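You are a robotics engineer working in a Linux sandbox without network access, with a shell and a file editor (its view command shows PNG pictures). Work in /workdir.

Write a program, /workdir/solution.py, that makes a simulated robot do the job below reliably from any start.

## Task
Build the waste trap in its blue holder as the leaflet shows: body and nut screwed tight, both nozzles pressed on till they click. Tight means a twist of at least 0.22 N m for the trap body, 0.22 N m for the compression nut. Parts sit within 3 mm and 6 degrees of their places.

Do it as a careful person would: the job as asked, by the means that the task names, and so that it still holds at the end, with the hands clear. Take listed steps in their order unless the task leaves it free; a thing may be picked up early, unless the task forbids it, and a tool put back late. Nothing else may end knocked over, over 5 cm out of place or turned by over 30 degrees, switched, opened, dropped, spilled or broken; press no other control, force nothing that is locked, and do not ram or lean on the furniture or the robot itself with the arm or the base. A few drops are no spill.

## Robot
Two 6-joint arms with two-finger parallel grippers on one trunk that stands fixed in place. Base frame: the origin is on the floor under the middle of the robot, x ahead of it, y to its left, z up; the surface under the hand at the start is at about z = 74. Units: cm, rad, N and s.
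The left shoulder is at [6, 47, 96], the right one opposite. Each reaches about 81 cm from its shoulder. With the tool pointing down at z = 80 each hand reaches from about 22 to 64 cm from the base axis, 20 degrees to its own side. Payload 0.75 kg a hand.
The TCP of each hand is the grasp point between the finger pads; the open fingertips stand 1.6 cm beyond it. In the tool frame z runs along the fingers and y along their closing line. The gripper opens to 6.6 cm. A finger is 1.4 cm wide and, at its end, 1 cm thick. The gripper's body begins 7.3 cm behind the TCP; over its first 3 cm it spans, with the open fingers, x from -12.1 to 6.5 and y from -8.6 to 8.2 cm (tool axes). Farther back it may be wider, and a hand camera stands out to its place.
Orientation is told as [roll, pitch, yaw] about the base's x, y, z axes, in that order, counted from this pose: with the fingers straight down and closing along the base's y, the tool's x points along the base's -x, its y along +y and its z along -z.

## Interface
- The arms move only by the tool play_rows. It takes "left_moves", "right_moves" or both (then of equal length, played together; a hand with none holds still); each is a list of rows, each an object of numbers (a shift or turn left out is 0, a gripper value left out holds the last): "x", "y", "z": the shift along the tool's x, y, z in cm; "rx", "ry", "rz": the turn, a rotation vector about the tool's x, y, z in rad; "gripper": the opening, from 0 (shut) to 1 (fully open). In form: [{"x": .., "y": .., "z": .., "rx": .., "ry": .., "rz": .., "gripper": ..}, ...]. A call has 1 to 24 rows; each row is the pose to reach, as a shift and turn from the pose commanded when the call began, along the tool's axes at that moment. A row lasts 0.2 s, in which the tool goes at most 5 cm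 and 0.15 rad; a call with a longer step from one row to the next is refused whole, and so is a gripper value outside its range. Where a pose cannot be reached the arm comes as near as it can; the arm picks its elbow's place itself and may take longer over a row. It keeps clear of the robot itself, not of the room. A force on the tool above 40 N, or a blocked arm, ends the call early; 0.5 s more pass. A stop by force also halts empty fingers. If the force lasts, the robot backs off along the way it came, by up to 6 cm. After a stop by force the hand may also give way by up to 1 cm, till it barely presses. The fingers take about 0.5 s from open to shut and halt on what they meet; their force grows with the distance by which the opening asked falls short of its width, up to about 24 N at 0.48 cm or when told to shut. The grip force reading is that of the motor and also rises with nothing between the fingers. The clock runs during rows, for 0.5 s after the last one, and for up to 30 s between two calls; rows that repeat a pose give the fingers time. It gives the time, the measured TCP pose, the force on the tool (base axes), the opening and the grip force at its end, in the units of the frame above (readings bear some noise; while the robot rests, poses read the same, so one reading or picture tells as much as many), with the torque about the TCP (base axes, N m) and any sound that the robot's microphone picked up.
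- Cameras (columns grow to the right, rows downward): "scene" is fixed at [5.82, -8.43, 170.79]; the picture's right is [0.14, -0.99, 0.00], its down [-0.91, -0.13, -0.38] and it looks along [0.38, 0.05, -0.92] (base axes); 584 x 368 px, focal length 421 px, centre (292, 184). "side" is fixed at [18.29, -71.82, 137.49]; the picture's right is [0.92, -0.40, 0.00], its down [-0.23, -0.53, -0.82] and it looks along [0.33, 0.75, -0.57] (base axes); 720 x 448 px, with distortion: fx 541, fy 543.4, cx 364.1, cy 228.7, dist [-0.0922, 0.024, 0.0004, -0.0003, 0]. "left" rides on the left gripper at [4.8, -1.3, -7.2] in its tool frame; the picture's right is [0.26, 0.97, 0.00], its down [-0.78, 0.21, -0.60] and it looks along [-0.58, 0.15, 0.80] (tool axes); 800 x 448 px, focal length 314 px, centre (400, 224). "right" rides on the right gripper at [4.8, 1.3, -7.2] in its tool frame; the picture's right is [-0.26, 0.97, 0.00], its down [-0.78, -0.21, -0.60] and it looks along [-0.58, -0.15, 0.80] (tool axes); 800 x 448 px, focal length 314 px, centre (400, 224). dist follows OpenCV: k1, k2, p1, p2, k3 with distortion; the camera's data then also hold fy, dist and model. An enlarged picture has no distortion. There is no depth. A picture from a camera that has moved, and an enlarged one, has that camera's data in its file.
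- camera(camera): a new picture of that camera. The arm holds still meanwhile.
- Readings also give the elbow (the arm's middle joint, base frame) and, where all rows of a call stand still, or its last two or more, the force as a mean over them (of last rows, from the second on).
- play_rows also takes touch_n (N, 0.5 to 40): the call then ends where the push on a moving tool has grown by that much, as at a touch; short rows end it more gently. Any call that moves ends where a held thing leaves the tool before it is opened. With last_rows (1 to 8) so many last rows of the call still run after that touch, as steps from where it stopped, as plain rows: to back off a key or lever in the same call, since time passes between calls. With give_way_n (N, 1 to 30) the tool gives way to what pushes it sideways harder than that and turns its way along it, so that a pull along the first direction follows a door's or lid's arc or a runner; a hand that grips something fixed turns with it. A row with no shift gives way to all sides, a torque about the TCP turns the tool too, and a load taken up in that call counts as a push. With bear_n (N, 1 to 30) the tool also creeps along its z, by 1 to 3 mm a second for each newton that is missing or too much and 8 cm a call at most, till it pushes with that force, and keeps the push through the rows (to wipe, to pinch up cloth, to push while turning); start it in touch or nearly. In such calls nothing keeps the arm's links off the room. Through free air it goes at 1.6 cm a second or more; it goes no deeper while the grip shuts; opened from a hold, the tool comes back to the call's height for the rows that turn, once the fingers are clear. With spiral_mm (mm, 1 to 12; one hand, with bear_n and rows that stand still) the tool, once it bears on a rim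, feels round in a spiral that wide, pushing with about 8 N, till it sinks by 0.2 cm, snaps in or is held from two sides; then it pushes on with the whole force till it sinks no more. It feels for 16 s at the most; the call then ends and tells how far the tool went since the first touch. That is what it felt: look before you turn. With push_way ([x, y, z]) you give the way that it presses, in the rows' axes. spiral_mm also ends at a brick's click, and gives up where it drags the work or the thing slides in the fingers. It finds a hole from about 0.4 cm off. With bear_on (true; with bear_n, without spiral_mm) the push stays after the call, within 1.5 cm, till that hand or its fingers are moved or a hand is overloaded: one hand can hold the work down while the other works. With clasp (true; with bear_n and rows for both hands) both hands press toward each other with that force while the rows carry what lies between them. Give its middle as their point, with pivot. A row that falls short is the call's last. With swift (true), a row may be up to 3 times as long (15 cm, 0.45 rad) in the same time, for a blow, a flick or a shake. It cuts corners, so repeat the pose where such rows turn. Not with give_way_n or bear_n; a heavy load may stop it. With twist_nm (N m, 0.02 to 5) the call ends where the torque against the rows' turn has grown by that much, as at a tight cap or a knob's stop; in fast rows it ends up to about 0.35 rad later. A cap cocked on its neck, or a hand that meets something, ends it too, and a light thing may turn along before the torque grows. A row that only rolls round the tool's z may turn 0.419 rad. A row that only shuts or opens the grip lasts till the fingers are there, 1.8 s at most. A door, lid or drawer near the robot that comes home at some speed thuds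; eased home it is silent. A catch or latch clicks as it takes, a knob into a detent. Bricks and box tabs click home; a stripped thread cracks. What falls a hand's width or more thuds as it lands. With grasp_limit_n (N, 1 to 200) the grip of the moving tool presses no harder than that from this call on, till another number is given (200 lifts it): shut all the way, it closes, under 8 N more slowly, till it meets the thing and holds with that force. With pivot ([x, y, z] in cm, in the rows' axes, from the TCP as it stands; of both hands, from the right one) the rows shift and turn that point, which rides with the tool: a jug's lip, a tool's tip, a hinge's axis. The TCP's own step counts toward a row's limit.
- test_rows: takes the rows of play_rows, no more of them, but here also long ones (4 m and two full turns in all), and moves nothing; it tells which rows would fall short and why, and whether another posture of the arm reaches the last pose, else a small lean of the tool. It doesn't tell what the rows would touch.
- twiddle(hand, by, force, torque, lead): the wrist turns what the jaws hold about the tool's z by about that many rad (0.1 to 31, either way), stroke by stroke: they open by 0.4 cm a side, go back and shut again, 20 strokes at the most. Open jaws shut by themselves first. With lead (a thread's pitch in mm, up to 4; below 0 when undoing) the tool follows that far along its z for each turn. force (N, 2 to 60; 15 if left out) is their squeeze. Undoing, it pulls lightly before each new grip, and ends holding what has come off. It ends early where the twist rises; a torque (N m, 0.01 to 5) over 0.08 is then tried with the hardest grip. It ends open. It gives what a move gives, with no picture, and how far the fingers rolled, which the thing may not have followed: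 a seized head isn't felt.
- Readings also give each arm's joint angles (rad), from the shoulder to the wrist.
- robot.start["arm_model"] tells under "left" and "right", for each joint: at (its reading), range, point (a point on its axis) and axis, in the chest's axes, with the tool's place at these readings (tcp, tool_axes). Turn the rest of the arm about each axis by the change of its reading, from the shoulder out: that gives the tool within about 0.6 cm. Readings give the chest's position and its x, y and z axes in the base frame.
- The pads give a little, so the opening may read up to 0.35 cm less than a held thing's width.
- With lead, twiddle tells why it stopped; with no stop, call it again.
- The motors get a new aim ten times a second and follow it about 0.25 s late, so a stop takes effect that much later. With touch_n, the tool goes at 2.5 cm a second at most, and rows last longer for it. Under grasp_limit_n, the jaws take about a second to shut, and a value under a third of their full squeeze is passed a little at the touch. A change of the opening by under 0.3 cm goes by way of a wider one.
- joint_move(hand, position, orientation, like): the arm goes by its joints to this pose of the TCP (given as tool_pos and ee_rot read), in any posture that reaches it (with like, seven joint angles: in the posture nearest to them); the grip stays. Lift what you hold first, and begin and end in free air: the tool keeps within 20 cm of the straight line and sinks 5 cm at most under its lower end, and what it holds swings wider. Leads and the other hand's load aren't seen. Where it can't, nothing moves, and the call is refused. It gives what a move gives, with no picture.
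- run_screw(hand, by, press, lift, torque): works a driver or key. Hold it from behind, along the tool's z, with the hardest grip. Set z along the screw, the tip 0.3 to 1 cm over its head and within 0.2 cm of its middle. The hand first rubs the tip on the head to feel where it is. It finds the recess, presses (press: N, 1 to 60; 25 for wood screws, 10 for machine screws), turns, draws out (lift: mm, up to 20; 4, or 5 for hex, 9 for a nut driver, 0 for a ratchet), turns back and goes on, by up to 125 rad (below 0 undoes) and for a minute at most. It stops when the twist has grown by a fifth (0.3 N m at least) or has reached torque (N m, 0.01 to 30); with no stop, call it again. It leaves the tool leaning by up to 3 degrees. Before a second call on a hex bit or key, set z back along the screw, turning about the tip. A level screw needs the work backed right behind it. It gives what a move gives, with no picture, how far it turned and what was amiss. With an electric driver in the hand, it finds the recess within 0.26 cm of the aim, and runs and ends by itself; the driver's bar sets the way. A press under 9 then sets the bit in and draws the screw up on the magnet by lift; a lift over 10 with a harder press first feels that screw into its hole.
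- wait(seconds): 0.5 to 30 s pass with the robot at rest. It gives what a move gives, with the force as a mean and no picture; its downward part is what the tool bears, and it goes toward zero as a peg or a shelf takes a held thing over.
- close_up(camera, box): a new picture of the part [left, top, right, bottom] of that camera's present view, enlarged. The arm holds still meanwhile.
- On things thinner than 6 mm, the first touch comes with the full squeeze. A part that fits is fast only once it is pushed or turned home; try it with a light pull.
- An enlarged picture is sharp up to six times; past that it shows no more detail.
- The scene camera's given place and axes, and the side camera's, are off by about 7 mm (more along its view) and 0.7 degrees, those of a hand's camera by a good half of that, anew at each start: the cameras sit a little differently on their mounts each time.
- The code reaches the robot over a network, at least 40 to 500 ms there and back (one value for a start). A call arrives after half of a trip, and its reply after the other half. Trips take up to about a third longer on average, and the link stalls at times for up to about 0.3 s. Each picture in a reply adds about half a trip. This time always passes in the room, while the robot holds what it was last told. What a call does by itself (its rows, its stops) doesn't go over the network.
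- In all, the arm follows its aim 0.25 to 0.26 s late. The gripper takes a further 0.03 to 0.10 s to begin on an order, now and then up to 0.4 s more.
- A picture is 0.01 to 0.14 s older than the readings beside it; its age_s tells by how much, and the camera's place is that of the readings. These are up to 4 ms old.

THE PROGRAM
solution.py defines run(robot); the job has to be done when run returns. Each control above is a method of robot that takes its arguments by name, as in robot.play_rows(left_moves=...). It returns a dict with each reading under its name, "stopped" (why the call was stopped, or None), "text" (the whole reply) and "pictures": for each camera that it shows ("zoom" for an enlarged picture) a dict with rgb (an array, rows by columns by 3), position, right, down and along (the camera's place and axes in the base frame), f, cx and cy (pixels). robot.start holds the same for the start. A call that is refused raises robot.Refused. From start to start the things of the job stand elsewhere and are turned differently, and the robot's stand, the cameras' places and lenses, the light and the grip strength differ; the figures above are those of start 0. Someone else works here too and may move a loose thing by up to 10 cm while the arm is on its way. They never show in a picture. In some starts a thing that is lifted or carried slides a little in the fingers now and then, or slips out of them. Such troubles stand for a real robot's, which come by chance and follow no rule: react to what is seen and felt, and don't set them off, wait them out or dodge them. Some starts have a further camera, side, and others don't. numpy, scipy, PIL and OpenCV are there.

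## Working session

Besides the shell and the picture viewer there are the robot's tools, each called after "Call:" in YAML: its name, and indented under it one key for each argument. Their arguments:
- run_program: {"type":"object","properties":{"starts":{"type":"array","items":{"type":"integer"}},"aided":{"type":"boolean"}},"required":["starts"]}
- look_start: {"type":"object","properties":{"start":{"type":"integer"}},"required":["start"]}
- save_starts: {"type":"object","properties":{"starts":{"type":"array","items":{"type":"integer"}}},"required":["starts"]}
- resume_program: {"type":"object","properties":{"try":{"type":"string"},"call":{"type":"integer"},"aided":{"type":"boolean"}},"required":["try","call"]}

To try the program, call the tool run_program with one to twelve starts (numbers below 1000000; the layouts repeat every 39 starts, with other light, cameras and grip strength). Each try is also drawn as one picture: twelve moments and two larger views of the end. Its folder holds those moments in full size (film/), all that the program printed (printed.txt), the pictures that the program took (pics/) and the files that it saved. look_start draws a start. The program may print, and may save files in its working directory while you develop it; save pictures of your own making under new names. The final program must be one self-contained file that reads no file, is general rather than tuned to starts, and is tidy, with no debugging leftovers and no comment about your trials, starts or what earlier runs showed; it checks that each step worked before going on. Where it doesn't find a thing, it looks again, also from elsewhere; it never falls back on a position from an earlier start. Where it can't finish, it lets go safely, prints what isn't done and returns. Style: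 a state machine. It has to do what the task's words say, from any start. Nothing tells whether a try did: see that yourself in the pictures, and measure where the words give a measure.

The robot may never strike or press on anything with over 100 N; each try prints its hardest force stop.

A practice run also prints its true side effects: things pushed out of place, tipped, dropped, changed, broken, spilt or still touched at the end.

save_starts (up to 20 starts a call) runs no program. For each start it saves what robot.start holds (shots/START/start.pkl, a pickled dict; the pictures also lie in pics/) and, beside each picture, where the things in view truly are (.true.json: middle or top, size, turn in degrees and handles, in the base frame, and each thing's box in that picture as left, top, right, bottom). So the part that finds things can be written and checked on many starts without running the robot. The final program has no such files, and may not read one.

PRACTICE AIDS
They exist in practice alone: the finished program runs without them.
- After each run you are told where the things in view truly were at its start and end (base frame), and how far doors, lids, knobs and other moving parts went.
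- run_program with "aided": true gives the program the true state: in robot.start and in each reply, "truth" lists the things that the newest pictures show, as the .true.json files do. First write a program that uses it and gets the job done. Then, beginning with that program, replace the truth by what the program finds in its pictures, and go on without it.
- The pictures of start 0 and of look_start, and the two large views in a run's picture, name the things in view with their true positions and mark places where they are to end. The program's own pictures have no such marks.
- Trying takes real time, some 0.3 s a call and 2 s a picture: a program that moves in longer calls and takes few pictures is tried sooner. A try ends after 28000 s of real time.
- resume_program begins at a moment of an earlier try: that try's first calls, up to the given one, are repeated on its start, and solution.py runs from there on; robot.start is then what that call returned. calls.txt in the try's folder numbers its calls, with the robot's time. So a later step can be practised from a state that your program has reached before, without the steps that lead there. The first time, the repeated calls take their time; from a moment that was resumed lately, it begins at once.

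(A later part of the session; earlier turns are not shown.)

```bash
cd /workdir; ls; ls dev; wc -l dev/p[0-9a-z]_*.py dev/devhook.py; ls runs | tail -20
```

```text
dev
pics
runs
shots
solution.py
start0
P.json
ba.py
data.py
devhook.py
kin.py
lib.py
mk.sh
mont.py
old
p0_head.py
p1_solid.py
p2_fit.py
p4_shapes.py
p5_find.py
p6_linkage.py
p7_arm.py
p8_room.py
p9_plan.py
pa_job.py
plantest.py
replay.py
shapes0.py
show.py
tr.py
viz.py
xlib.py
  104 dev/p0_head.py
  157 dev/p1_solid.py
  269 dev/p2_fit.py
   78 dev/p4_shapes.py
  227 dev/p5_find.py
   55 dev/p6_linkage.py
  189 dev/p7_arm.py
  153 dev/p8_room.py
  219 dev/p9_plan.py
  386 dev/pa_job.py
  115 dev/devhook.py
 1952 total
012_start3
013_start19
014_start19
014_start2
014_start3
014_start9
015_start19
016_start19
016_start3
017_start19
017_start3
018_start19
019_start19
019_start3
019_start4
020_start18
020_start3
021_start3
022_start13
022_start18
```

```bash
cd /workdir/dev; cat p0_head.py p7_arm.py
```

```text
"""Builds the waste trap in its holder, step by step as the leaflet shows.

Units are cm, rad, N and s. Poses are 4 x 4 matrices in the base frame unless said otherwise.
"""
import itertools

import cv2
import numpy as np
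from scipy import ndimage
from scipy.spatial import ConvexHull
from scipy.spatial.transform import Rotation

TABLE = 74.0
UP = np.array([0.0, 0.0, 1.0])


class Trouble(Exception):
    """Something has not gone as it should."""


# ---------------------------------------------------------------- poses

def rot_x(a):
    c, s = np.cos(a), np.sin(a)
    return np.array([[1, 0, 0], [0, c, -s], [0, s, c]])


def rot_y(a):
    c, s = np.cos(a), np.sin(a)
    return np.array([[c, 0, s], [0, 1, 0], [-s, 0, c]])


def rot_z(a):
    c, s = np.cos(a), np.sin(a)
    return np.array([[c, -s, 0], [s, c, 0], [0, 0, 1]])


def rot_exp(w):
    return cv2.Rodrigues(np.array(w, float))[0]


def rot_log(R):
    return Rotation.from_matrix(R).as_rotvec()


def pose(p=(0, 0, 0), R=None):
    T = np.eye(4)
    T[:3, 3] = p
    if R is not None:
        T[:3, :3] = R
    return T


def inverse(T):
    return pose(-T[:3, :3].T @ T[:3, 3], T[:3, :3].T)


def carry(T, points):
    return np.asarray(points, float) @ T[:3, :3].T + T[:3, 3]


def twist(T):
    """Shift and rotation vector of a pose, as six numbers."""
    return np.concatenate([T[:3, 3], rot_log(T[:3, :3])])


def untwist(x):
    return pose(x[:3], rot_exp(x[3:]))


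def adjoint(T):
    """Carries a small shift and turn from the axes of the pose T into those of its parent."""
    R = T[:3, :3]
    return np.block([[R, np.cross(T[:3, 3], R.T).T], [np.zeros((3, 3)), R]])


def shifted(T, d):
    return pose(T[:3, 3] + d, T[:3, :3])


def unit(v):
    v = np.asarray(v, float)
    return v / (np.linalg.norm(v, axis=-1, keepdims=True) + 1e-12)


def wrap(a, period=2 * np.pi):
    return (a + period / 2) % period - period / 2


def swing(a, b):
    """The smallest rotation that takes direction a to direction b."""
    a, b = unit(a), unit(b)
    n = np.cross(a, b)
    return rot_exp(unit(n) * np.arctan2(np.linalg.norm(n), a @ b))


def heading(T):
    return np.arctan2(T[1, 0], T[0, 0])


def lean(T):
    return np.arccos(np.clip(T[2, 2], -1, 1))


# ---------------------------------------------------------------- one arm with its hand and camera

OPEN = 6.6
# Half the dead band that friction gives each joint: the command must lead the joint by this much.
DEAD_BAND = np.array([0.002, 0.0135, 0.007, 0.003, 0.003, 0.002])
# How far the readings may be off: the six joints, the shoulder's place, and the hand on the wrist.
FAULT_SPREAD = np.array([0.008, 0.012, 0.012, 0.035, 0.035, 0.06, 0.4, 0.4, 0.4, 0.1, 0.1, 0.25, 0.005, 0.005, 0.02])
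LOCAL_SPREAD = np.array([0.08, 0.08, 0.08, 0.004, 0.004, 0.004])


class Arm:
    """Moves one hand by true poses. Its pictures teach it how these differ from its readings."""

    def __init__(self, robot, side):
        self.robot, self.side = robot, side
        self.held, self.held_width, self.clicked = None, 0.0, False
        self.linkage = Linkage(robot.start["arm_model"][side], np.array(robot.start["chest position"]))
        self.faults, self.fault_spread, self.local_fault = np.zeros(15), np.diag(FAULT_SPREAD ** 2), np.zeros(6)
        self.tool, self.lead, self.gains = Link(np.eye(4)), np.zeros(6), np.ones(3)
        self.pads = {sign: Link(np.eye(4)) for sign in FINGERS}
        self.fingers = [Frame(self.tool, self.pads[sign], solid=FINGERS[sign]) for sign in FINGERS]
        self.q = np.delete(robot.start[side + "_joint angles"], 2)
        self.fitted_at = self.q
        self.read(robot.start)
        self.mount = inverse(self.linkage.tool(self.q)) @ camera_pose(robot.start["pictures"][side])
        self.eye = Link(self.mount)
        self.camera = Frame(self.tool, self.eye)
        self.home = self.joints(pose((24, np.sign(self.linkage.shoulder[1]) * 45, 106), DOWN))

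    def model(self, q, faults):
        return shifted(self.linkage.tool(q + faults[:6]), faults[6:9]) @ untwist(faults[9:])

    def true(self, q):
        """The pose that the tool truly has when the joints read q."""
        return self.model(q, self.faults) @ untwist(self.local_fault)

    def joints(self, T):
        """The joint readings that put the tool truly at T, or None beyond reach."""
        T = T @ inverse(untwist(self.faults[9:]) @ untwist(self.local_fault))
        q = self.linkage.solve(shifted(T, -self.faults[6:9]))
        return None if q is None else q - self.faults[:6]

    def note(self, reading):
        q = self.linkage.solve(reading)
        if q is not None:
            self.local_fault *= np.exp(-np.abs(q - self.q).max() / 0.4)
            self.q = q
        self.tool.T = self.true(self.q)

    def read(self, reply):
        value = {key[len(self.side) + 1:]: item for key, item in reply.items() if key.startswith(self.side + "_")}
        self.note(pose(value["tool_pos"], Rotation.from_euler("xyz", value["ee_rot"]).as_matrix() @ DOWN))
        self.opening, self.reply = value["opening"], reply
        self.force, self.moment = np.array(value.get("mean force", value["force"])), np.array(value["moment"])
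        for sign, pad in self.pads.items():
            pad.T = pose((0, sign * self.opening / 2, 0))

    def view(self):
        """A new picture from the hand's camera."""
        picture, before = self.robot.camera(camera=self.side)["pictures"][self.side], self.q
        self.note(camera_pose(picture) @ inverse(self.mount))
        self.lead = self.lead - (self.q - before)
        return View(picture, self.camera, self.gains)

    def find_fingers(self, view):
        """Learns from the open fingers in a view how the camera truly sits on the hand."""
        self.eye.believe([0.3, 0.3, 0.4, 0.004, 0.004, 0.004])
        align(view, self.fingers, self.fingers, self.eye)
        fit([view], self.fingers, self.fingers, (8, 4, 2), [self.eye])
        self.eye.believe(None)

    def fault_slopes(self):
        here = inverse(self.model(self.q, self.faults))
        return np.column_stack([twist(here @ self.model(self.q, self.faults + step)) / 1e-4
                                for step in 1e-4 * np.eye(15)])

    def doubt(self):
        """Lets a fit move the tool as far as its true pose is still unknown."""
        slopes = self.fault_slopes()
        self.tool.T = self.model(self.q, self.faults)
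        self.tool.believe(slopes @ self.fault_spread @ slopes.T + np.diag(LOCAL_SPREAD ** 2))
        self.tool.T = self.true(self.q)

    def learn(self):
        """Takes the fitted pose of the tool into the estimate of the readings' faults."""
        gain = self.fault_spread @ self.fault_slopes().T @ np.linalg.inv(self.tool.spread)
        self.faults = self.faults + gain @ self.tool.drift()
        self.fault_spread = self.fault_spread + 0.7 * gain @ (self.tool.fitted_spread - self.tool.spread) @ gain.T
        self.local_fault, self.fitted_at = twist(inverse(self.model(self.q, self.faults)) @ self.tool.T), self.q

    def play(self, path, opening=None, touching=False, **options):
        """Follows joint readings row by row, with the command ahead of each joint by its dead band.

        In free air the command then falls back, so that the joints rest. In touch it stays as a push."""
        last, lead, wanted, commands = self.q, self.lead, np.clip(self.lead, -DEAD_BAND, DEAD_BAND), []
        for q in path:
            moving = np.abs(q - last) > 0.0015
            wanted, last = np.where(moving, np.sign(q - last) * DEAD_BAND, wanted), np.where(moving, q, last)
            lead = wanted if len(path) < 4 else lead + np.clip(wanted - lead, -0.008, 0.008)
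            commands.append(q + lead)
        if path and not touching:
            commands += [commands[-1], commands[-1], path[-1]]
        before, through = self.q, self.command(commands, opening, **options)
        if not touching:
            self.lead = np.where(np.abs(self.q - before) > 0.002, 0.6, 0.0) * self.lead
            if not through:
                raise Trouble(f"the {self.side} hand was stopped on its way")
        return through

    def command(self, commands, opening=None, **options):
        """Sends joint commands as they are, and tells whether they all ran."""
        for first in range(0, len(commands), 24):
            origin, part = inverse(self.linkage.tool(self.q + self.lead)), commands[first:first + 24]
            grip = {} if opening is None else {"gripper": min(opening / OPEN, 1.0)}
            rows = [dict(zip(("x", "y", "z", "rx", "ry", "rz"), twist(origin @ self.linkage.tool(q)).tolist()), **grip)
                    for q in part]
            self.send("play_rows", **{self.side + "_moves": rows}, **options)
            if self.reply["stopped"]:
                return False
            self.lead = part[-1] - self.q
        return True

    def send(self, control, **arguments):
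        self.read(getattr(self.robot, control)(**arguments))
        self.lead = np.zeros(6)
        self.clicked = self.clicked or "click" in self.reply["text"]
        if self.held and self.opening < 0.5 * self.held_width:
            raise Trouble(f"the {self.held.name} has left the fingers")

    @property
    def torque(self):
        """The torque of the last joint."""
        return abs(self.moment @ self.linkage.tool(self.q)[:3, 2])

    def stay(self, opening=None, rows=1, **options):
        """Holds the command as it is, and moves only the fingers."""
        aim, row = self.q + self.lead, {"x": 0.0} if opening is None else {"gripper": min(opening / OPEN, 1.0)}
        self.send("play_rows", **{self.side + "_moves": [row] * rows}, **options)
        self.lead = aim - self.q

    def line(self, T, pace):
        """Joint readings along the straight way to a true pose, as far as the arm reaches."""
        start, turn = self.tool.T, rot_log(self.tool.T[:3, :3].T @ T[:3, :3])
        shift, path = T[:3, 3] - start[:3, 3], []
        count = int(max(np.linalg.norm(shift) / pace, np.linalg.norm(turn) / min(0.06 * pace, 0.1))) + 1
        for share in np.arange(1, count + 1) / count:
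            q = self.joints(pose(start[:3, 3] + share * shift, start[:3, :3] @ rot_exp(share * turn)))
            if q is None or not self.linkage.allows(q) or np.abs(q - (path[-1] if path else self.q)).max() > 1:
                break
            path.append(q)
        return path

    def move(self, T, pace=1.5, **options):
        return self.play(self.line(T, pace), **options)

    def sweep(self, q, pace=3.8):
        """Goes to joint readings q by the direct way of the joints, starting and ending gently."""
        shares = np.linspace(0, 1, 41)
        poses = [self.linkage.tool(self.q + share * (q - self.q)) for share in shares]
        steps = np.array([twist(inverse(a) @ b) for a, b in zip(poses, poses[1:])])
        rows = np.maximum(np.linalg.norm(steps[:, :3], axis=1) / pace, np.linalg.norm(steps[:, 3:], axis=1) / 0.115)
        count = int(rows.sum()) + 4
        speed = np.minimum(np.minimum(np.arange(count) + 1, count - np.arange(count)) / 3, 1)
        shares = np.interp(np.cumsum(speed) / speed.sum() * rows.sum(), np.r_[0, np.cumsum(rows)], shares)
        return self.play([self.q + share * (q - self.q) for share in shares])

    def miss(self, T, point):
        """How far a point of the tool is from where the pose T would put it."""
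        return carry(self.tool.T, point) - carry(T, point)

    def settle(self, T, point=(0, 0, 0), across=0.05, height=0.15, tries=6):
        """Corrects small errors of a point of the tool, at last by the light wrist joints alone."""
        for _ in range(tries):
            miss, turn = self.miss(T, point), rot_log(self.tool.T[:3, :3] @ T[:3, :3].T)
            if abs(miss[2]) > height or np.linalg.norm(miss[:2]) > 0.3 or np.linalg.norm(turn) > 0.025:
                self.move(T)
            elif np.linalg.norm(miss[:2]) > across:
                self.play([self.q + self.wrist_turn(-miss[:2], point)])
            else:
                return True
        return False

    def wrist_turn(self, shift, point):
        """The turn of the wrist that shifts a point of the tool sideways by that much."""
        turns = np.eye(6)[3:5]
        slopes = np.column_stack([self.miss(self.true(self.q - 0.001 * turn), point)[:2] / 0.001 for turn in turns])
        return np.linalg.solve(slopes.T @ slopes + 4 * np.eye(2), slopes.T @ shift) @ turns
```

```bash
cd /workdir/dev; cat pa_job.py
```

```text
# ---------------------------------------------------------------- the job

class Step:
    """A part's place on its base, by the heights of its foot there.

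    It meets the first rim at entry, the hand takes it down to rest, and it ends at seat."""

    def __init__(self, name, base, entry, rest, seat=None, aside=0.0, push=0.6, fastening=None):
        self.name, self.base, self.aside, self.push, self.fastening = name, base, aside, push, fastening
        self.entry, self.rest, self.seat = entry, rest, rest if seat is None else seat


STEPS = (
    Step("bottom", "holder", 2.82, 1.2, push=1.0),
    Step("catcher", "bottom", 5.6, 2.1),
    Step("seal", "bottom", 5.6, 4.0),
    Step("body", "bottom", 5.6, 5.28, 4.5, fastening="thread"),
    Step("cone", "body", 7.8, 7.6, 7.35),
    Step("nut", "body", 8.25, 7.5, 6.35, fastening="thread"),
    Step("pipe", "body", 8.55, 2.5, push=1.0),
    Step("valve", "pipe", 9.5, 8.0, aside=4.8),
    Step("valve", "pipe", 9.5, 8.0, aside=-4.8),
    Step("nozzle", "pipe", 10.8, 8.5, aside=4.8, fastening="click"),
    Step("nozzle", "pipe", 10.8, 8.5, aside=-4.8, fastening="click"),
    Step("washer", "pipe", 11.5, 11.1, 10.77),
)
YAWS = {"bottom": TURNS[::4], "pipe": TURNS[6::12]}
THREAD = 0.31
TIGHT = 0.38
SEEN = 0.2


class Job:
    """The state machine. Each state does its piece of work, checks it, and returns the next state."""

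    def __init__(self, robot):
        self.robot = robot
        self.arms = [Arm(robot, side) for side in ("left", "right")]
        self.room = Room(robot, self.arms)
        self.steps, self.setbacks, self.detours, self.fastened = list(STEPS), 0, 0, False
        self.way = self.part = self.arm = None

    def run(self, state):
        while state is not None:
            try:
                state = state()
            except (Trouble, self.robot.Refused) as trouble:
                print(f"Setback: {trouble}")
                self.setbacks += 1
                state = self.recover if self.setbacks < 8 else self.give_up

    # -------- where things are

    @property
    def step(self):
        return self.steps[0]

    @property
    def base(self):
        return self.room.named(self.step.base)[0]

    def place(self, height, yaw):
        """The pose of the present step's part with its foot at that height on its base."""
        return self.base.T @ pose((self.step.aside, 0, height), rot_z(yaw - heading(self.base.T)))

    def seating(self):
        """The part's pose, counted from the base's foot on the axis of its seat."""
        return pose((-self.step.aside, 0, 0)) @ inverse(self.base.T) @ self.part.T

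    def height(self):
        return self.seating()[2, 3]

    def aim(self, height, turn=0.0, aside=(0, 0)):
        """The tool pose that holds the part over its seat, with its foot at that height on its base."""
        return shifted(self.place(height, heading(self.way.goal) + turn), (*aside, 0)) @ inverse(self.part.link.T)

    def nearest_arm(self, point):
        return min(self.arms, key=lambda arm: np.linalg.norm(point - arm.linkage.shoulder))

    # -------- pieces of work that several states share

    def travel(self, arm, T=None):
        """Takes a hand to a pose, or home, clear of everything. The other hand goes home first."""
        for mover in sorted(self.arms, key=lambda other: other is arm):
            q = mover.joints(T) if mover is arm and T is not None else mover.home
            if q is None or not mover.linkage.allows(q):
                raise Trouble("a place is out of reach")
            if np.abs(q - mover.q).max() > (0.1 if q is mover.home else 0.0):
                stops = route(mover, q, self.room.without(mover.held))
                if stops is None:
                    raise Trouble("there is no clear way")
                for stop in stops:
                    mover.sweep(stop)

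    def sight(self, *doubt):
        """Looks at the resting part. Where it isn't, forgets it and searches the picture for it."""
        part, room = self.part, self.room
        part.doubt(*doubt)
        view = room.look(self.arm, part)
        if room.pin(view, part) > SEEN:
            return True
        room.things.remove(part)
        room.search(view, part.name, part.middle[:2] + np.array([[-13], [13]]))
        return False

    def feel(self, *loosened):
        """Looks how the part sits in the fingers."""
        self.part.loosen(self.arm.tool.T @ pose(PINCH), [0.15, 0.05, 0.15, 0.01, 0.04, 0.04])
        if self.room.pin(self.room.look(self.arm, self.part, *loosened), self.part) < 0.15:
            raise Trouble(f"the {self.part.name} doesn't show between the fingers")

    def grip(self, width):
        """Shuts the fingers on the part, which centres and squares it between the pads."""
        arm, part = self.arm, self.part
        arm.stay(0.0)
        if abs(arm.opening + 0.1 - width) > 0.35:
            raise Trouble(f"the fingers haven't got the {part.name} as they should")
        part.hang([arm.tool])
        arm.held, arm.held_width, part.built = part, width, False
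        axis = part.link.T[:3, 2]
        middle = carry(part.link.T, UP * carry(inverse(part.link.T), PINCH))
        square = swing(axis, axis * [1, 0, 1])
        part.link.T = pose(middle * [1, 0, 1] - square @ middle, square) @ part.link.T

    def let_go(self, parents=()):
        """Takes the push off and opens the fingers a little."""
        arm = self.arm
        arm.play([arm.q], touching=True)
        self.part.hang(parents)
        arm.held = None
        arm.stay(min(arm.held_width + 0.8, OPEN))

    def over_tips(self, T):
        """How far the part's top stands above the fingertips at the tool pose T."""
        return carry(self.part.T, self.part.solid.corners)[:, 2].max() - carry(T, 1.6 * UP)[2]

    def withdraw(self):
        arm = self.arm
        arm.move(shifted(arm.tool.T, (self.over_tips(arm.tool.T) + 2.5) * away(arm.tool.T)), 0.7)
        arm.stay(OPEN)

    # -------- the states

    def survey(self):
        """Finds the things with the scene camera, and ties both hands to them."""
        room = self.room
        for arm in self.arms:
            arm.sweep(arm.home)
        view = room.overview()
        if view is None:
            raise Trouble("the holder doesn't show")
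        room.revise(view)
        for arm in self.arms:
            arm.sweep(arm.joints(self.lookout(arm, np.sign(arm.linkage.shoulder[1]) * 24 - room.holder.T[1, 3] / 2)))
        room.calibrate(view)
        return self.choose

    def lookout(self, arm, aside):
        point = self.room.holder.T[:3, 3] + (-12, aside, 28)
        return pose(point, hand_axes(arm.linkage.bearing(point), 0.33))

    def search(self):
        """Looks over the bench anew; for a part that is still missing, also with the hands' cameras."""
        room = self.room
        self.travel(self.arms[0])
        room.revise(room.overview())
        for aside in (20, 4, -4, -20):
            if not room.loose(self.step.name):
                arm = self.arms[aside < 0]
                self.travel(arm, self.lookout(arm, aside))
                room.search(room.look(arm), self.step.name)
        if not room.loose(self.step.name):
            raise Trouble(f"the {self.step.name} is nowhere to be seen")
        return self.choose

    def choose(self):
        """Plans the next part's way: to its seat, or first to a spot from which that is easier."""
        if not self.steps:
            return self.finish
        room, step = self.room, self.step
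        if not room.loose(step.name):
            return self.search
        if step.name == "bottom":
            self.study(room.loose(step.name)[0])
        goals = [(0.0, self.place(step.rest, heading(room.holder.T) + yaw)) for yaw in YAWS.get(step.name, TURNS)]
        shoulder = self.nearest_arm(goals[0][1][:3, 3]).linkage.shoulder
        self.way = max((plan(self.arms, thing, goals, room, shoulder, self.detours) for thing in room.loose(step.name)),
                       key=lambda way: way.score)
        if self.way.arm is None:
            raise Trouble(f"there is no way to grip the {step.name}")
        self.part, self.arm = self.way.thing, self.way.arm
        return self.fetch

    def study(self, bottom):
        """Finds from the side how the hexagon under the trap bottom is turned."""
        room, arm = self.room, self.nearest_arm(bottom.middle)
        for turn in (0, 0.5, -0.5, 1.0, -1.0):
            R = hand_axes(arm.linkage.bearing(bottom.middle) + turn, 0.55)
            T = pose(bottom.middle - 10 * R[:, 2], R)
            if lean(bottom.T) < 0.3 and ease(arm, shifted(T, -2 * UP), OPEN, room.things, 4 * UP) > -0.8:
                self.travel(arm, T)
                bottom.doubt(0.5, 0.05, 0.02, 0.01)
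                view = room.look(arm, bottom)
                bottom.link.T = bottom.link.T @ pose(R=rot_z(hexagon_turn(view, bottom, room.in_sight())))
                return

    def fetch(self):
        """Comes down on the part, looking twice on the way, and lifts it."""
        arm, part, hold = self.arm, self.part, self.way.hold
        others, back = self.room.without(part), away(part.T @ hold.T)
        planned, turn = pick_ease(arm, part, hold, others), 0.02 if part.name == "bottom" else 0.1
        self.travel(arm, shifted(part.T @ hold.T, 5 * back))
        if not self.sight(0.5, 0.05, 0.05, turn) or pick_ease(arm, part, hold, others) < planned - 0.7:
            return self.rethink()
        arm.move(shifted(part.T @ hold.T, (self.over_tips(part.T @ hold.T) + 1) * back), 1.0, opening=hold.wide)
        if not self.sight(0.2, 0.03, 0.03, turn / 2):
            return self.rethink()
        arm.move(part.T @ hold.T, 0.5)
        arm.settle(part.T @ hold.T, PINCH, 0.12, 0.12, 4)
        self.grip(hold.width)
        arm.move(shifted(arm.tool.T, 1.5 * UP + 2.5 * back), 0.8)
        self.feel()
        return self.set_down if self.way.detour else self.hover

    def rethink(self):
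        self.setbacks += 0.5
        return self.choose if self.setbacks < 8 else self.give_up

    def set_down(self):
        """Puts the part on a free spot of the table."""
        arm, part = self.arm, self.part
        self.detours += 1
        self.travel(arm, shifted(self.way.goal, 3 * UP) @ inverse(part.link.T))
        self.feel()
        for _ in range(4):
            arm.move(shifted(self.way.goal, -0.3 * UP) @ inverse(part.link.T), 0.4, touching=True)
            if part.T[2, 3] < self.way.goal[2, 3] + 0.12:
                break
        self.let_go()
        self.withdraw()
        if lean(part.T) < 0.5:
            part.link.T = resting(part.name, carry(part.T, part.solid.middle * UP), rot_z(heading(part.T)))
        self.sight(0.3, 0.05, 0.03, 0.1)
        return self.choose

    def hover(self):
        """Brings the part over its seat, and measures both in one picture."""
        arm, bottom = self.arm, self.room.named("bottom")[0]
        self.travel(arm, self.aim(self.step.entry + 3.0))
        for height in (1.0, 0.6):
            loosened = [thing for thing in (bottom, self.base) if thing.built]
            for thing in loosened:
                thing.doubt(*((0.1, 0.01, 0.006) if thing is bottom else (0.03, 0.01, 0.004)), 0.04)
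            self.feel(*loosened)
            arm.move(self.aim(self.step.entry + height), 0.6)
        arm.settle(self.aim(self.step.entry + 0.6), self.part.link.T[:3, 3], 0.06, 0.3, 3)
        return self.insert

    def insert(self):
        """Works the part down to its rest with small twists, and circles where it sticks."""
        arm, step, stalls = self.arm, self.step, 0
        arm.clicked = False
        while self.height() > step.rest + 0.12 and stalls < 5:
            before = self.height()
            low = max(min(before, step.entry + 0.2) - step.push * (1 + 0.15 * stalls), step.rest - 0.4)
            turn, radius = min(0.05 + 0.08 * stalls, 0.25), 0.08 * max(stalls - 1, 0)
            arm.play([arm.joints(self.aim(before + (low - before) * min(phase / np.pi, 1), turn * np.sin(phase),
                                          radius * np.array([np.cos(phase), np.sin(phase)])))
                      for phase in np.arange(1, 13) * np.pi / 6], touching=True)
            stalls = stalls + 1 if self.height() > before - 0.15 else 0
        if stalls == 5:
            self.feel()
            if self.height() > step.entry - 0.25:
                arm.move(shifted(arm.tool.T, 2 * UP), 0.6)
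                self.setbacks += 1
                return self.hover if self.setbacks < 8 else self.give_up
        return self.press if step.fastening == "click" else self.release

    def press(self):
        arm = self.arm
        for depth in (0.5, 1.0, 1.5, 2.0, 2.5):
            if not arm.clicked:
                arm.move(self.aim(self.height() - depth), 0.2, touching=True)
        self.fastened = arm.clicked
        return self.release

    def release(self):
        self.let_go(self.base.links)
        self.withdraw()
        return self.check

    def check(self):
        """Looks whether the part sits as it should."""
        step, part = self.step, self.part
        part.link.T = pose((step.aside, 0, part.link.T[2, 3]), rot_z(heading(part.link.T)))
        part.doubt(0.1, 0.3, 0.02, 0.1)
        if self.room.pin(self.room.look(self.arm, part), part) < SEEN:
            self.room.things.remove(part)
            raise Trouble(f"the {part.name} isn't at its place")
        part.built = True
        if step.fastening == "thread" and not self.fastened:
            return self.screw
        self.steps.pop(0)
        self.setbacks, self.detours, self.fastened = 0, 0, False
        return self.choose

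    def coaxial(self, roll, rise=0.0):
        """The tool pose that grips the part along its axis with the last joint at that angle."""
        T = self.part.T @ pose(UP * (GRIPS[self.part.name][1] + 1.6 + rise), DOWN)
        if (q := self.arm.joints(T)) is None:
            raise Trouble("the thread is out of reach")
        return self.arm.true(np.r_[q[:5], roll])

    def wind(self, angle, rate):
        """Turns the last joint clockwise and follows the thread down. Tells whether the twist rose."""
        arm, count = self.arm, int(abs(angle) / rate) + 1
        change = arm.joints(shifted(arm.tool.T, -UP * THREAD * angle / (2 * np.pi))) - arm.q
        change[5] = -arm.linkage.sense * angle
        commands = [arm.q + arm.lead + change * k / count for k in range(1, count + 1)]
        return not arm.command(commands, twist_nm=0.12) or arm.torque > 0.2

    def tighten(self):
        """Adds torque in small steps, and tells whether it has come up to tight."""
        arm = self.arm
        for _ in range(8):
            if arm.torque < TIGHT:
                arm.command([arm.q + arm.lead - arm.linkage.sense * 0.018 * np.eye(6)[5]] * 2)
        return arm.torque >= TIGHT

    def screw(self):
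        """Turns the part down its thread stroke by stroke, slowly near the end, till it is tight."""
        step, part = self.step, self.part
        arm = self.arm = self.nearest_arm(part.middle)
        sense = -arm.linkage.sense
        self.travel(arm, self.coaxial(-2.6 * sense, self.over_tips(self.coaxial(0)) + 0.7))
        for _ in range(8):
            part.doubt(0.05, 0.15, 0.01, 0.2)
            self.room.look(arm, part)
            left = (self.height() - step.seat) / THREAD * 2 * np.pi
            arm.settle(self.coaxial(-2.6 * sense), (0, 0, 0), 0.1, 0.2, 4)
            self.grip(GRIPS[part.name][0])
            arm.move(shifted(arm.tool.T, -0.3 * UP), touching=True)
            while (free := 2.8 - sense * arm.q[5]) > 0.3:
                fast = left > 2.0
                before = sense * arm.q[5]
                risen = self.wind(min(free, left - 1.5, 4.5), 0.2) if fast else self.wind(min(free, 0.8), 0.035)
                if risen and self.tighten():
                    self.fastened = True
                    return self.release
                left -= sense * arm.q[5] - before
            self.let_go(self.base.links)
            arm.stay(OPEN)
            part.link.T, part.built = pose(UP * part.link.T[2, 3], rot_z(heading(part.link.T))), True
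            arm.sweep(np.r_[arm.q[:5], -2.6 * sense])
        raise Trouble(f"the {part.name} doesn't get tight")

    def recover(self):
        """Frees the hand after a setback."""
        arm, room = self.arm, self.room
        if arm is None:
            return self.survey
        if arm.held and arm.opening < 0.5 * arm.held_width:
            room.things.remove(arm.held)
            arm.held = None
        if arm.held:
            arm.move(shifted(arm.tool.T, 3 * UP), 0.8)
            hold, others = self.way.hold, room.without(arm.held)
            goals = standing_goals(arm.held, room.holder, others, arm.linkage.shoulder)
            self.way = best_transfer(arm.held, [(0.0, arm, hold)], goals, others)
            return self.set_down if self.way.arm else self.give_up
        arm.stay(min(arm.opening + 1.5, OPEN))
        arm.move(shifted(arm.tool.T, 4 * away(arm.tool.T)), 0.8)
        arm.stay(OPEN)
        return self.search

    def finish(self):
        self.travel(self.arms[0])
        print("The trap is built.")

    def give_up(self):
        print("Not done:", ", ".join(step.name for step in self.steps))


def run(robot):
    job = Job(robot)
    job.run(job.survey)
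```

```bash
cd /workdir/dev; cat p8_room.py p9_plan.py p6_linkage.py
```

```text
# ---------------------------------------------------------------- what is known of the room

PARTS = ("pipe", "body", "bottom", "nut", "nozzle", "nozzle", "catcher", "seal", "cone", "washer", "valve", "valve")
# Stretches of the table, counted from the holder, on which things are looked for.
STRETCH = {"board": ((11, -6), (23, 6)), "leaflet": ((24, -20), (40, 20))}
BENCH = ((-14, -40), (29, 40))
FOUND = 0.3


class Room:
    """The things on the bench, as the scene camera and the hands' cameras have shown them."""

    def __init__(self, robot, arms):
        self.robot, self.arms, self.things, self.holder = robot, arms, [], None
        self.scene = Frame(Link(camera_pose(robot.start["pictures"]["scene"]), [0.7] * 3 + [0.012] * 3))
        self.gains = np.ones(3)

    def named(self, name):
        return [thing for thing in self.things if thing.name == name]

    def without(self, *left_out):
        return [thing for thing in self.things if thing not in left_out]

    def loose(self, name=None):
        """The things, of that name or of any, that are neither fixed nor built in."""
        return [thing for thing in self.things
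                if name in (None, thing.name) and not thing.built and thing.name not in ("holder", "mat")]

    def in_sight(self):
        """Everything that a picture may show."""
        return self.things + [finger for arm in self.arms for finger in arm.fingers]

    def stretch(self, name):
        return self.holder.T[:2, 3] + np.array(STRETCH.get(name, BENCH))

    def overview(self):
        """A sharp view of the bench from the scene camera, or None if the holder doesn't show."""
        whole = self.robot.camera(camera="scene")["pictures"]["scene"]
        if self.holder is None:
            self.gains = mat_gains(whole, self.scene, spread_points((33, -14), (55, 18), 0.7))
            merit, holder = find(View(whole, self.scene, self.gains), "holder", (20, -30), (65, 30), [])
            if merit < FOUND:
                return None
            self.holder, self.things = holder, [holder, Thing("mat", np.eye(4), [holder.link])]
        view = View(whole, self.scene)
        pixels = view.project(spread_points(*self.stretch("bench"), 2.0))
        pixels, size = pixels[view.holds(pixels, 0)], view.size / 3
        low, span = pixels.min(axis=0), np.ptp(pixels, axis=0)
        corners = itertools.product(*(np.linspace(a, a + max(b - c, 0), int(b / c) + 1)
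                                      for a, b, c in zip(low, span, size)))
        boxes = [np.r_[corner, corner + size].tolist() for corner in np.minimum(list(corners), view.size - size)
                 if ((pixels > corner) & (pixels < corner + size)).all(axis=1).sum() > 8]
        tiles = [self.robot.close_up(camera="scene", box=box)["pictures"]["zoom"] for box in boxes]
        view = View(mosaic(whole, tiles), self.scene, self.gains)
        view.expose(self.things)
        return view

    def search(self, view, name, stretch=None):
        """Adds the thing of that name to the room if the view shows it."""
        stretch = self.stretch(name) if stretch is None else stretch
        merit, thing = find(view, name, *stretch, self.things)
        if merit < 0.45 and name in ("pipe", "body", "bottom"):
            again = find(view, name, *stretch, self.without(*self.named("leaflet")), 14)
            merit, thing = max((merit, thing), again, key=lambda result: result[0])
        if merit < (FOUND if name in PARTS else 0.15):
            return None
        self.things.append(thing)
        return thing

    def missing(self):
        wanted = ("board", "leaflet") + PARTS
        return [name for i, name in enumerate(wanted) if len(self.named(name)) <= wanted[:i].count(name)]

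    def register(self, arm, view, shown):
        """Searches for the hand's pose in a view, again and again till the things bear one out. Gives its merit."""
        room, best = self.in_sight(), (-1.0, None)
        for seed in range(6):
            arm.doubt()
            spread = arm.tool.spread
            arm.tool.spread = spread * (1 + seed) ** 1.5
            align(view, shown, room, arm.tool, seed)
            fit([view], shown, room, links=[arm.tool])
            merit = np.mean(sorted(agreement(view, thing, room) for thing in shown)[-4:])
            best = max(best, (merit, arm.tool.T), key=lambda result: result[0])
            if merit > 0.3:
                break
        arm.tool.T, arm.tool.spread = best[1], spread
        return best[0]

    def calibrate(self, overview):
        """Ties the scene camera, both hands and all things together. The hands must face the bench."""
        shown = self.without(*self.named("mat"))
        for thing in shown:
            thing.doubt(3.0, *((0.01, 0.001) if thing.name in FURNITURE else (0.05, 0.02)), 0.1)
        fit([overview], shown, self.things, (5, 3))
        views = [overview]
        for arm in self.arms:
            picture = self.robot.camera(camera=arm.side)["pictures"][arm.side]
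            mat = carry(self.holder.T, spread_points((-11, -23), (20, 23), 0.8) - TABLE * UP)
            arm.gains = mat_gains(picture, arm.camera, mat, shown + arm.fingers)
            views.append(View(picture, arm.camera, arm.gains))
            arm.find_fingers(views[-1])
            if self.register(arm, views[-1], shown) < 0.25:
                raise Trouble(f"the {arm.side} hand's picture doesn't match the bench")
            views[-1].expose(self.in_sight())
        fit(views, shown, self.in_sight(), (6, 4, 3))
        for arm in self.arms:
            arm.learn()
        for link in self.scene.links + self.holder.links:
            link.believe(None)
        return views

    def revise(self, view):
        """Looks in a view for the loose things that it doesn't bear out, and for those that are missing."""
        for thing in self.loose():
            if agreement(view, thing, self.in_sight()) < 0.15:
                self.things.remove(thing)
                if not self.search(view, thing.name):
                    self.things.append(thing)
        for name in self.missing():
            self.search(view, name)

    def look(self, arm, *loosened):
        """Takes a picture from a hand, and fits that hand and the things in view to it.

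        The loosened things keep the doubt that they were given; the others hardly move."""
        view = arm.view()
        view.expose(self.in_sight())
        eye = view.camera.T
        shown = [thing for thing in self.without(*self.named("mat"))
                 if 0 < (thing.middle - eye[:3, 3]) @ eye[:3, 2] < 45]
        for thing in self.without(*loosened):
            thing.trust()
        arm.doubt()
        if np.abs(arm.q - arm.fitted_at).max() > 0.25:
            align(view, [thing for thing in shown if thing is not arm.held], self.in_sight(), arm.tool)
        fit([view], shown, self.in_sight())
        arm.learn()
        return view

    def pin(self, view, thing):
        """Tries four times the doubt on a thing just fitted to a view, and gives the better agreement."""
        room, link = self.in_sight(), thing.link
        near, merit = link.T, agreement(view, thing, room)
        link.spread = 16 * link.spread
        align(view, [thing], room, link)
        fit([view], [thing], room, links=[link])
        if (far := agreement(view, thing, room)) > merit + 0.05:
            return far
        link.T = near
        return merit


# ---------------------------------------------------------------- keeping clear, and choosing grasps

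def lattice(x, y, z, gap):
    return np.array(list(itertools.product(*(np.linspace(a, b, int((b - a) / gap) + 2) for a, b in (x, y, z)))))


def finger_points():
    depths = np.r_[np.arange(1.6, -1, -0.4), np.arange(-1.5, -7.4, -0.8)]
    known = [-7.3, -4, -3, 0, 1.6]
    return np.array([(x, y, z) for z in depths
                     for x in np.linspace(np.interp(z, known, [-3.4, -2.3, -1.9, -0.8, -0.7]),
                                          np.interp(z, known, [3.3, 3.0, 1.8, 1.2, 0.9]), 3)
                     for y in np.interp(z, known, [0.7, 0.5, 0.4, 0, 0]) + np.array([0, np.interp(z, known, [1.8, 1.8, 1.8, 1.2, 1.0])])])


FINGER_POINTS = finger_points()
BODY_POINTS = np.vstack([lattice((-3.3, 2.6), (-8.6, 8.6), (-10.4, -7.2), 2.0),
                         lattice((-4, 3.5), (-4, 4), (-20, -10), 3.0),
                         lattice((-12.2, -3), (-2.8, 2.8), (-14, -7.3), 2.5),
                         lattice((2.5, 6.6), (-2.8, 2.8), (-11, -6.8), 2.0)])


def hand_points(opening):
    """Points all over the gripper in the tool frame, and the room that each needs beyond the fingertips'."""
    finger = FINGER_POINTS + [0, opening / 2, 0]
    points = np.vstack([finger, finger * [1, -1, 1], BODY_POINTS])
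    return points, np.clip(-0.1 * points[:, 2], 0, 0.8)


def clearance(points, needs, things, enough):
    """How far the points keep from the things beyond their needs, up to enough."""
    least = enough
    for thing in things:
        local = carry(inverse(thing.T), points)
        for piece, (middle, radius) in zip(thing.solid.pieces, thing.solid.balls):
            near = ((local - middle) ** 2).sum(axis=1) < (radius + needs + enough) ** 2
            if near.any():
                least = min(least, (piece.distance(local[near]) - needs[near]).min())
    return least


def arm_clearance(arm, q, things, enough):
    """How far the whole arm and its load keep from the things and the table at joint readings q."""
    T, (elbow, wrist, _) = arm.true(q), arm.linkage.chain(q)
    points, needs = hand_points(arm.opening)
    load = carry(arm.held.link.T, arm.held.solid.corners) if arm.held else np.zeros((0, 3))
    points = np.vstack([carry(T, points), carry(T, load), np.linspace(elbow, wrist, 8)])
    needs = np.r_[needs, np.zeros(len(load)), np.full(8, 4.5)]
    return min(clearance(points, needs, things, enough), (points[:, 2] - needs).min() - TABLE)


def route(arm, goal, things):
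    """Joint readings to sweep through to reach goal, as low as is safe, or None."""
    def raised(q, height):
        T = arm.true(q)
        inward = unit((arm.linkage.shoulder - T[:3, 3]) * [1, 1, 0])
        options = (arm.joints(shifted(T, height * (UP + pull * inward))) for pull in (0, 0.4, 0.8))
        return next((via for via in options if via is not None and arm.linkage.allows(via)), q)

    def slack(a, b):
        shares = np.linspace(0, 1, int(np.abs(b - a).max() / 0.05) + 2)[1:]
        return min(arm_clearance(arm, a + share * (b - a), things, 3.0) for share in shares)

    wanted = min(2.5, *(arm_clearance(arm, q, things, 3.0) - 0.3 for q in (arm.q, goal)))
    for up, down in sorted(itertools.product((0, 4, 9, 15, 22), repeat=2), key=sum):
        stops = [raised(arm.q, up)] * (up > 0) + [raised(goal, down)] * (down > 0) + [goal]
        if all(slack(a, b) >= wanted for a, b in zip([arm.q] + stops, stops)):
            return stops
    return None


# For each part: its width where it is gripped, how high above its foot the fingertips end, and the usual pitch.
GRIPS = {"bottom": (5.64, 2.5, 0.2), "catcher": (1.3, 3.95, 0.1), "seal": (5.76, -0.25, 0.1), "body": (4.4, 6.1, 0.0),
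         "cone": (4.29, 0.2, 0.1), "nut": (5.28, 0.5, 0.0), "pipe": (4.2, 9.9, 0.0), "valve": (1.2, 1.7, 0.2),
         "nozzle": (2.08, 1.6, 0.1), "washer": (3.98, 0.4, 0.1)}
# The width and the height at which a part is gripped from the side of its foot.
FOOT_GRIPS = {"bottom": (5.64, 3.0), "catcher": (3.94, 1.0), "body": (5.8, 0.8), "cone": (4.29, 0.6),
              "nut": (5.28, 0.9), "pipe": (3.2, 2.0), "valve": (1.6, 0.7), "nozzle": (3.24, 0.6), "washer": (3.98, 0.9)}
PINCH = np.array([0.1, 0.0, 1.0])
TURNS = np.arange(24) * np.pi / 12


class Hold:
    """A grip on a part: the tool's pose in the part's frame, pitched away from the part's axis."""

    def __init__(self, name, yaw, pitch, back=0.0):
        self.width, tips, usual = GRIPS[name]
        height = tips + 0.6 * np.cos(pitch) + 0.7 * abs(np.sin(pitch))
        if abs(pitch) > 1.7:
            self.width, height = FOOT_GRIPS.get(name, (self.width, height))
        R = hand_axes(yaw, pitch)
        self.T = pose(height * UP - R @ (PINCH + back * UP), R)
        self.cost = min(abs(pitch - usual), 0.8) + back
        self.wide, self.loose = min(self.width + 1.6, OPEN), min(self.width + 0.8, OPEN)


def sides(thing):
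    """The yaws of the grips that close level on a thing as it rests."""
    up = thing.T[2, :3]
    return TURNS if up[2] > 0.8 else TURNS[::2] if up[2] < -0.8 else np.arctan2(up[1], up[0]) + np.array([0, np.pi])


def holds(thing):
    if lean(thing.T) < 0.64:
        return [Hold(thing.name, yaw, pitch) for yaw in sides(thing) for pitch in (-0.2, 0, 0.1, 0.2, 0.35, 0.5, 0.7)]
    return [Hold(thing.name, yaw, sign * pitch, back) for yaw in sides(thing) for sign in (1, -1)
            for pitch in np.arange(0.05, 2.7, 0.1) if abs(pitch - lean(thing.T)) < 1.1 for back in (0, 0.35)]


def away(T):
    """The direction in which a hand leaves the pose T: between upward and backward."""
    return unit(UP - T[:3, 2])


def ease(arm, T, opening, things, rise):
    """From 0 down: how comfortably the hand comes to the pose T from where the shift rise puts it."""
    if T[2, 2] > -0.3 or abs(T[2, 1]) > 0.5:
        return -np.inf
    joints = [arm.joints(T), arm.joints(shifted(T, rise))]
    if any(q is None or not arm.linkage.allows(q, 0.04) for q in joints):
        return -np.inf
    points, needs = hand_points(opening)
    points = carry(T, points)
    if (over := (points[:, 2] - needs).min() - TABLE) < -0.05:
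        return -np.inf
    swept = np.vstack([points + share * rise for share in (0, 0.4, 1)])
    room = min(clearance(swept, np.tile(needs, 3), things, 0.6), over + 0.45)
    strain = sum(max(0.8 - q[2], 0) + max(0.5 - q[4], 0) + 0.03 * q[5] ** 2 + 0.1 * q[3] ** 2 for q in joints) / 2
    return 2 * (room - 0.6) + 6 * min(room - 0.1, 0) - strain


class Transfer:
    """A way to take a thing to a goal pose with one hand."""

    def __init__(self, score, thing=None, arm=None, hold=None, goal=None):
        self.score, self.thing, self.arm, self.hold, self.goal = score, thing, arm, hold, goal
        self.detour = False


def pick_ease(arm, thing, hold, others):
    T = thing.T @ hold.T
    return ease(arm, T, hold.wide, others, 5 * away(T)) - hold.cost


def best_transfer(thing, picks, goals, others, floor=-4.0):
    """The easiest transfer with one of the (score, arm, hold) picks to one of the (cost, pose) goals."""
    best, known = Transfer(floor), {}
    for score, arm, hold in sorted(picks, key=lambda pick: -pick[0]):
        for cost, goal in goals:
            if score - cost > best.score:
                key = arm, ((goal @ hold.T).round(2) + 0.0).tobytes()
                if key not in known:
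                    known[key] = ease(arm, goal @ hold.T, hold.loose, others, 4 * UP)
                if score - cost + known[key] > best.score:
                    best = Transfer(score - cost + known[key], thing, arm, hold, goal)
    return best


def all_picks(arms, thing, others):
    return [(pick_ease(arm, thing, hold, others), arm, hold) for hold in holds(thing) for arm in arms]


def free_spots(holder, radius, others, shoulder):
    """A few (cost, point) places on the mat with room for a thing of that radius, handy for that shoulder."""
    points = carry(holder.T, spread_points((-9, -24), (12, 25), 1.5) - TABLE * UP)
    room = np.min([piece.distance(carry(inverse(thing.T), points + UP)) for thing in others if thing.name != "mat"
                   for piece in thing.solid.pieces], axis=0)
    room = np.minimum(room - radius, points[:, 0] - holder.T[0, 3] + 13 - radius)
    reach = np.linalg.norm((points - shoulder)[:, :2], axis=1)
    costs, spots = 0.2 * np.maximum(4 - room, 0) + 0.04 * np.maximum(np.abs(reach - 44) - 6, 0), []
    for k in np.argsort(costs):
        if room[k] > 0.8 and len(spots) < 6 and all(np.linalg.norm(points[k] - point) > 8 for _, point in spots):
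            spots.append((costs[k], points[k]))
    return spots


def resting(name, point, R):
    """The pose of a part that rests on the table in the attitude R, with its middle over a point."""
    return dropped(name, pose(point - R @ (SHAPES[name].middle * UP), R))


def standing_goals(thing, holder, others, shoulder):
    """Places to stand a thing on. One that is fetched lying may be left a little askew to right itself."""
    radius = np.linalg.norm(thing.solid.corners[:, :2], axis=1).max()
    tilts = [(0.0, np.eye(3))]
    if lean(thing.T) > 0.64 and thing.name != "pipe":
        tilts += [(2 * tilt, swing(thing.T[2, :3] * [1, 1, 0] * tilt + UP, UP)) for tilt in (0.12, 0.25)]
    return [(cost + extra, resting(thing.name, point, rot_z(turn) @ R))
            for cost, point in free_spots(holder, radius, others, shoulder) for extra, R in tilts for turn in TURNS]


def lying_goals(arms, thing, holder, others, shoulder):
    """Places to lay a fallen thing on, each at the cost of standing it up from there."""
    goals = []
    for (cost, point), turn in itertools.product(free_spots(holder, thing.solid.radius, others, shoulder)[:2], TURNS[::3]):
        poses = [resting(thing.name, point, rot_z(turn) @ rot_x(np.pi / 2) @ rot_z(np.pi / 2 - yaw)) for yaw in sides(thing)]
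        laid = Thing(thing.name, poses[0])
        onward = best_transfer(laid, all_picks(arms, laid, others), standing_goals(laid, holder, others, shoulder), others)
        if onward.arm:
            goals += [(cost - 0.5 * onward.score, T) for T in poses]
    return goals


def plan(arms, thing, goals, room, shoulder, detours):
    """The best transfer of a thing to one of the goals, or as a detour to a spot that is handy for a shoulder."""
    others = room.without(thing)
    picks = all_picks(arms, thing, others)
    way = best_transfer(thing, picks, goals, others)
    if way.score < -1.2 and detours < 4:
        floor = way.score + (0.8 + 1.5 * detours * (lean(thing.T) < 0.3)) * (way.arm is not None)
        detour = best_transfer(thing, picks, standing_goals(thing, room.holder, others, shoulder), others, floor)
        if way.arm is None and detour.arm is None and lean(thing.T) > 0.64:
            detour = best_transfer(thing, picks, lying_goals(arms, thing, room.holder, others, shoulder), others, -6.0)
        if detour.arm:
            detour.detour, detour.score = True, detour.score - 0.8
            return detour
    return way if way.arm else Transfer(-np.inf)


# ---------------------------------------------------------------- arm geometry

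UPPER_ARM, FOREARM, WRIST = np.array([5.955, 0.0, 30.0]), 30.0, 19.97
DOWN = np.diag([-1.0, 1.0, -1.0])


def hand_axes(yaw, pitch=0.0):
    """Tool axes with the fingers down, then swung toward the heading yaw by pitch."""
    return rot_z(yaw) @ rot_y(-pitch) @ DOWN


class Linkage:
    """The six joints of one arm."""

    def __init__(self, model, chest):
        self.shoulder = np.array(model["point"][1]) + chest
        self.sense = -np.sign(model["axis"][0][2])
        self.limits = np.delete(np.array(model["range"]), 2, axis=0)

    def chain(self, q):
        """Elbow, wrist and tool pose at joint angles q."""
        R = rot_z(-self.sense * q[0]) @ rot_y(q[1])
        elbow = self.shoulder + R @ UPPER_ARM
        R = R @ rot_y(q[2] - np.pi / 2)
        wrist = elbow + FOREARM * R[:, 0]
        R = R @ rot_x(-self.sense * q[3]) @ rot_y(q[4]) @ rot_x(-self.sense * q[5])
        return elbow, wrist, pose(wrist + WRIST * R[:, 0], R @ rot_y(np.pi / 2))

    def tool(self, q):
        return self.chain(q)[2]

    def solve(self, T):
        """Joint angles for a tool pose, elbow up and wrist bent down, or None beyond reach."""
        w = T[:3, 3] - WRIST * T[:3, 2] - self.shoulder
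        upper, span = np.linalg.norm(UPPER_ARM), np.linalg.norm(w)
        if not 12 < span < upper + FOREARM - 0.01:
            return None
        bearing, r = np.arctan2(w[1], w[0]), np.hypot(w[0], w[1])
        tip = np.arctan2(r, w[2]) - np.arccos((upper ** 2 + span ** 2 - FOREARM ** 2) / (2 * upper * span))
        slope = np.arctan2(upper * np.cos(tip) - w[2], r - upper * np.sin(tip))
        q1 = tip - np.arctan2(UPPER_ARM[0], UPPER_ARM[2])
        W = (rot_z(bearing) @ rot_y(slope)).T @ T[:3, :3] @ rot_y(-np.pi / 2)
        rolls = np.arctan2(W[1, 0], -W[2, 0]), np.arctan2(W[0, 1], W[0, 2])
        return np.array([-self.sense * bearing, q1, slope + np.pi / 2 - q1, -self.sense * rolls[0],
                         np.arccos(np.clip(W[0, 0], -1, 1)), -self.sense * rolls[1]])

    def allows(self, q, margin=0.0):
        """Whether q keeps off the joints' stops, a stretched elbow and a straight wrist."""
        inside = (q > self.limits[:, 0] + 0.03 + margin) & (q < self.limits[:, 1] - 0.03 - margin)
        return inside.all() and q[2] > 0.36 + margin and q[4] > 0.15 + margin

    def bearing(self, p):
        return np.arctan2(p[1] - self.shoulder[1], p[0] - self.shoulder[0])
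```

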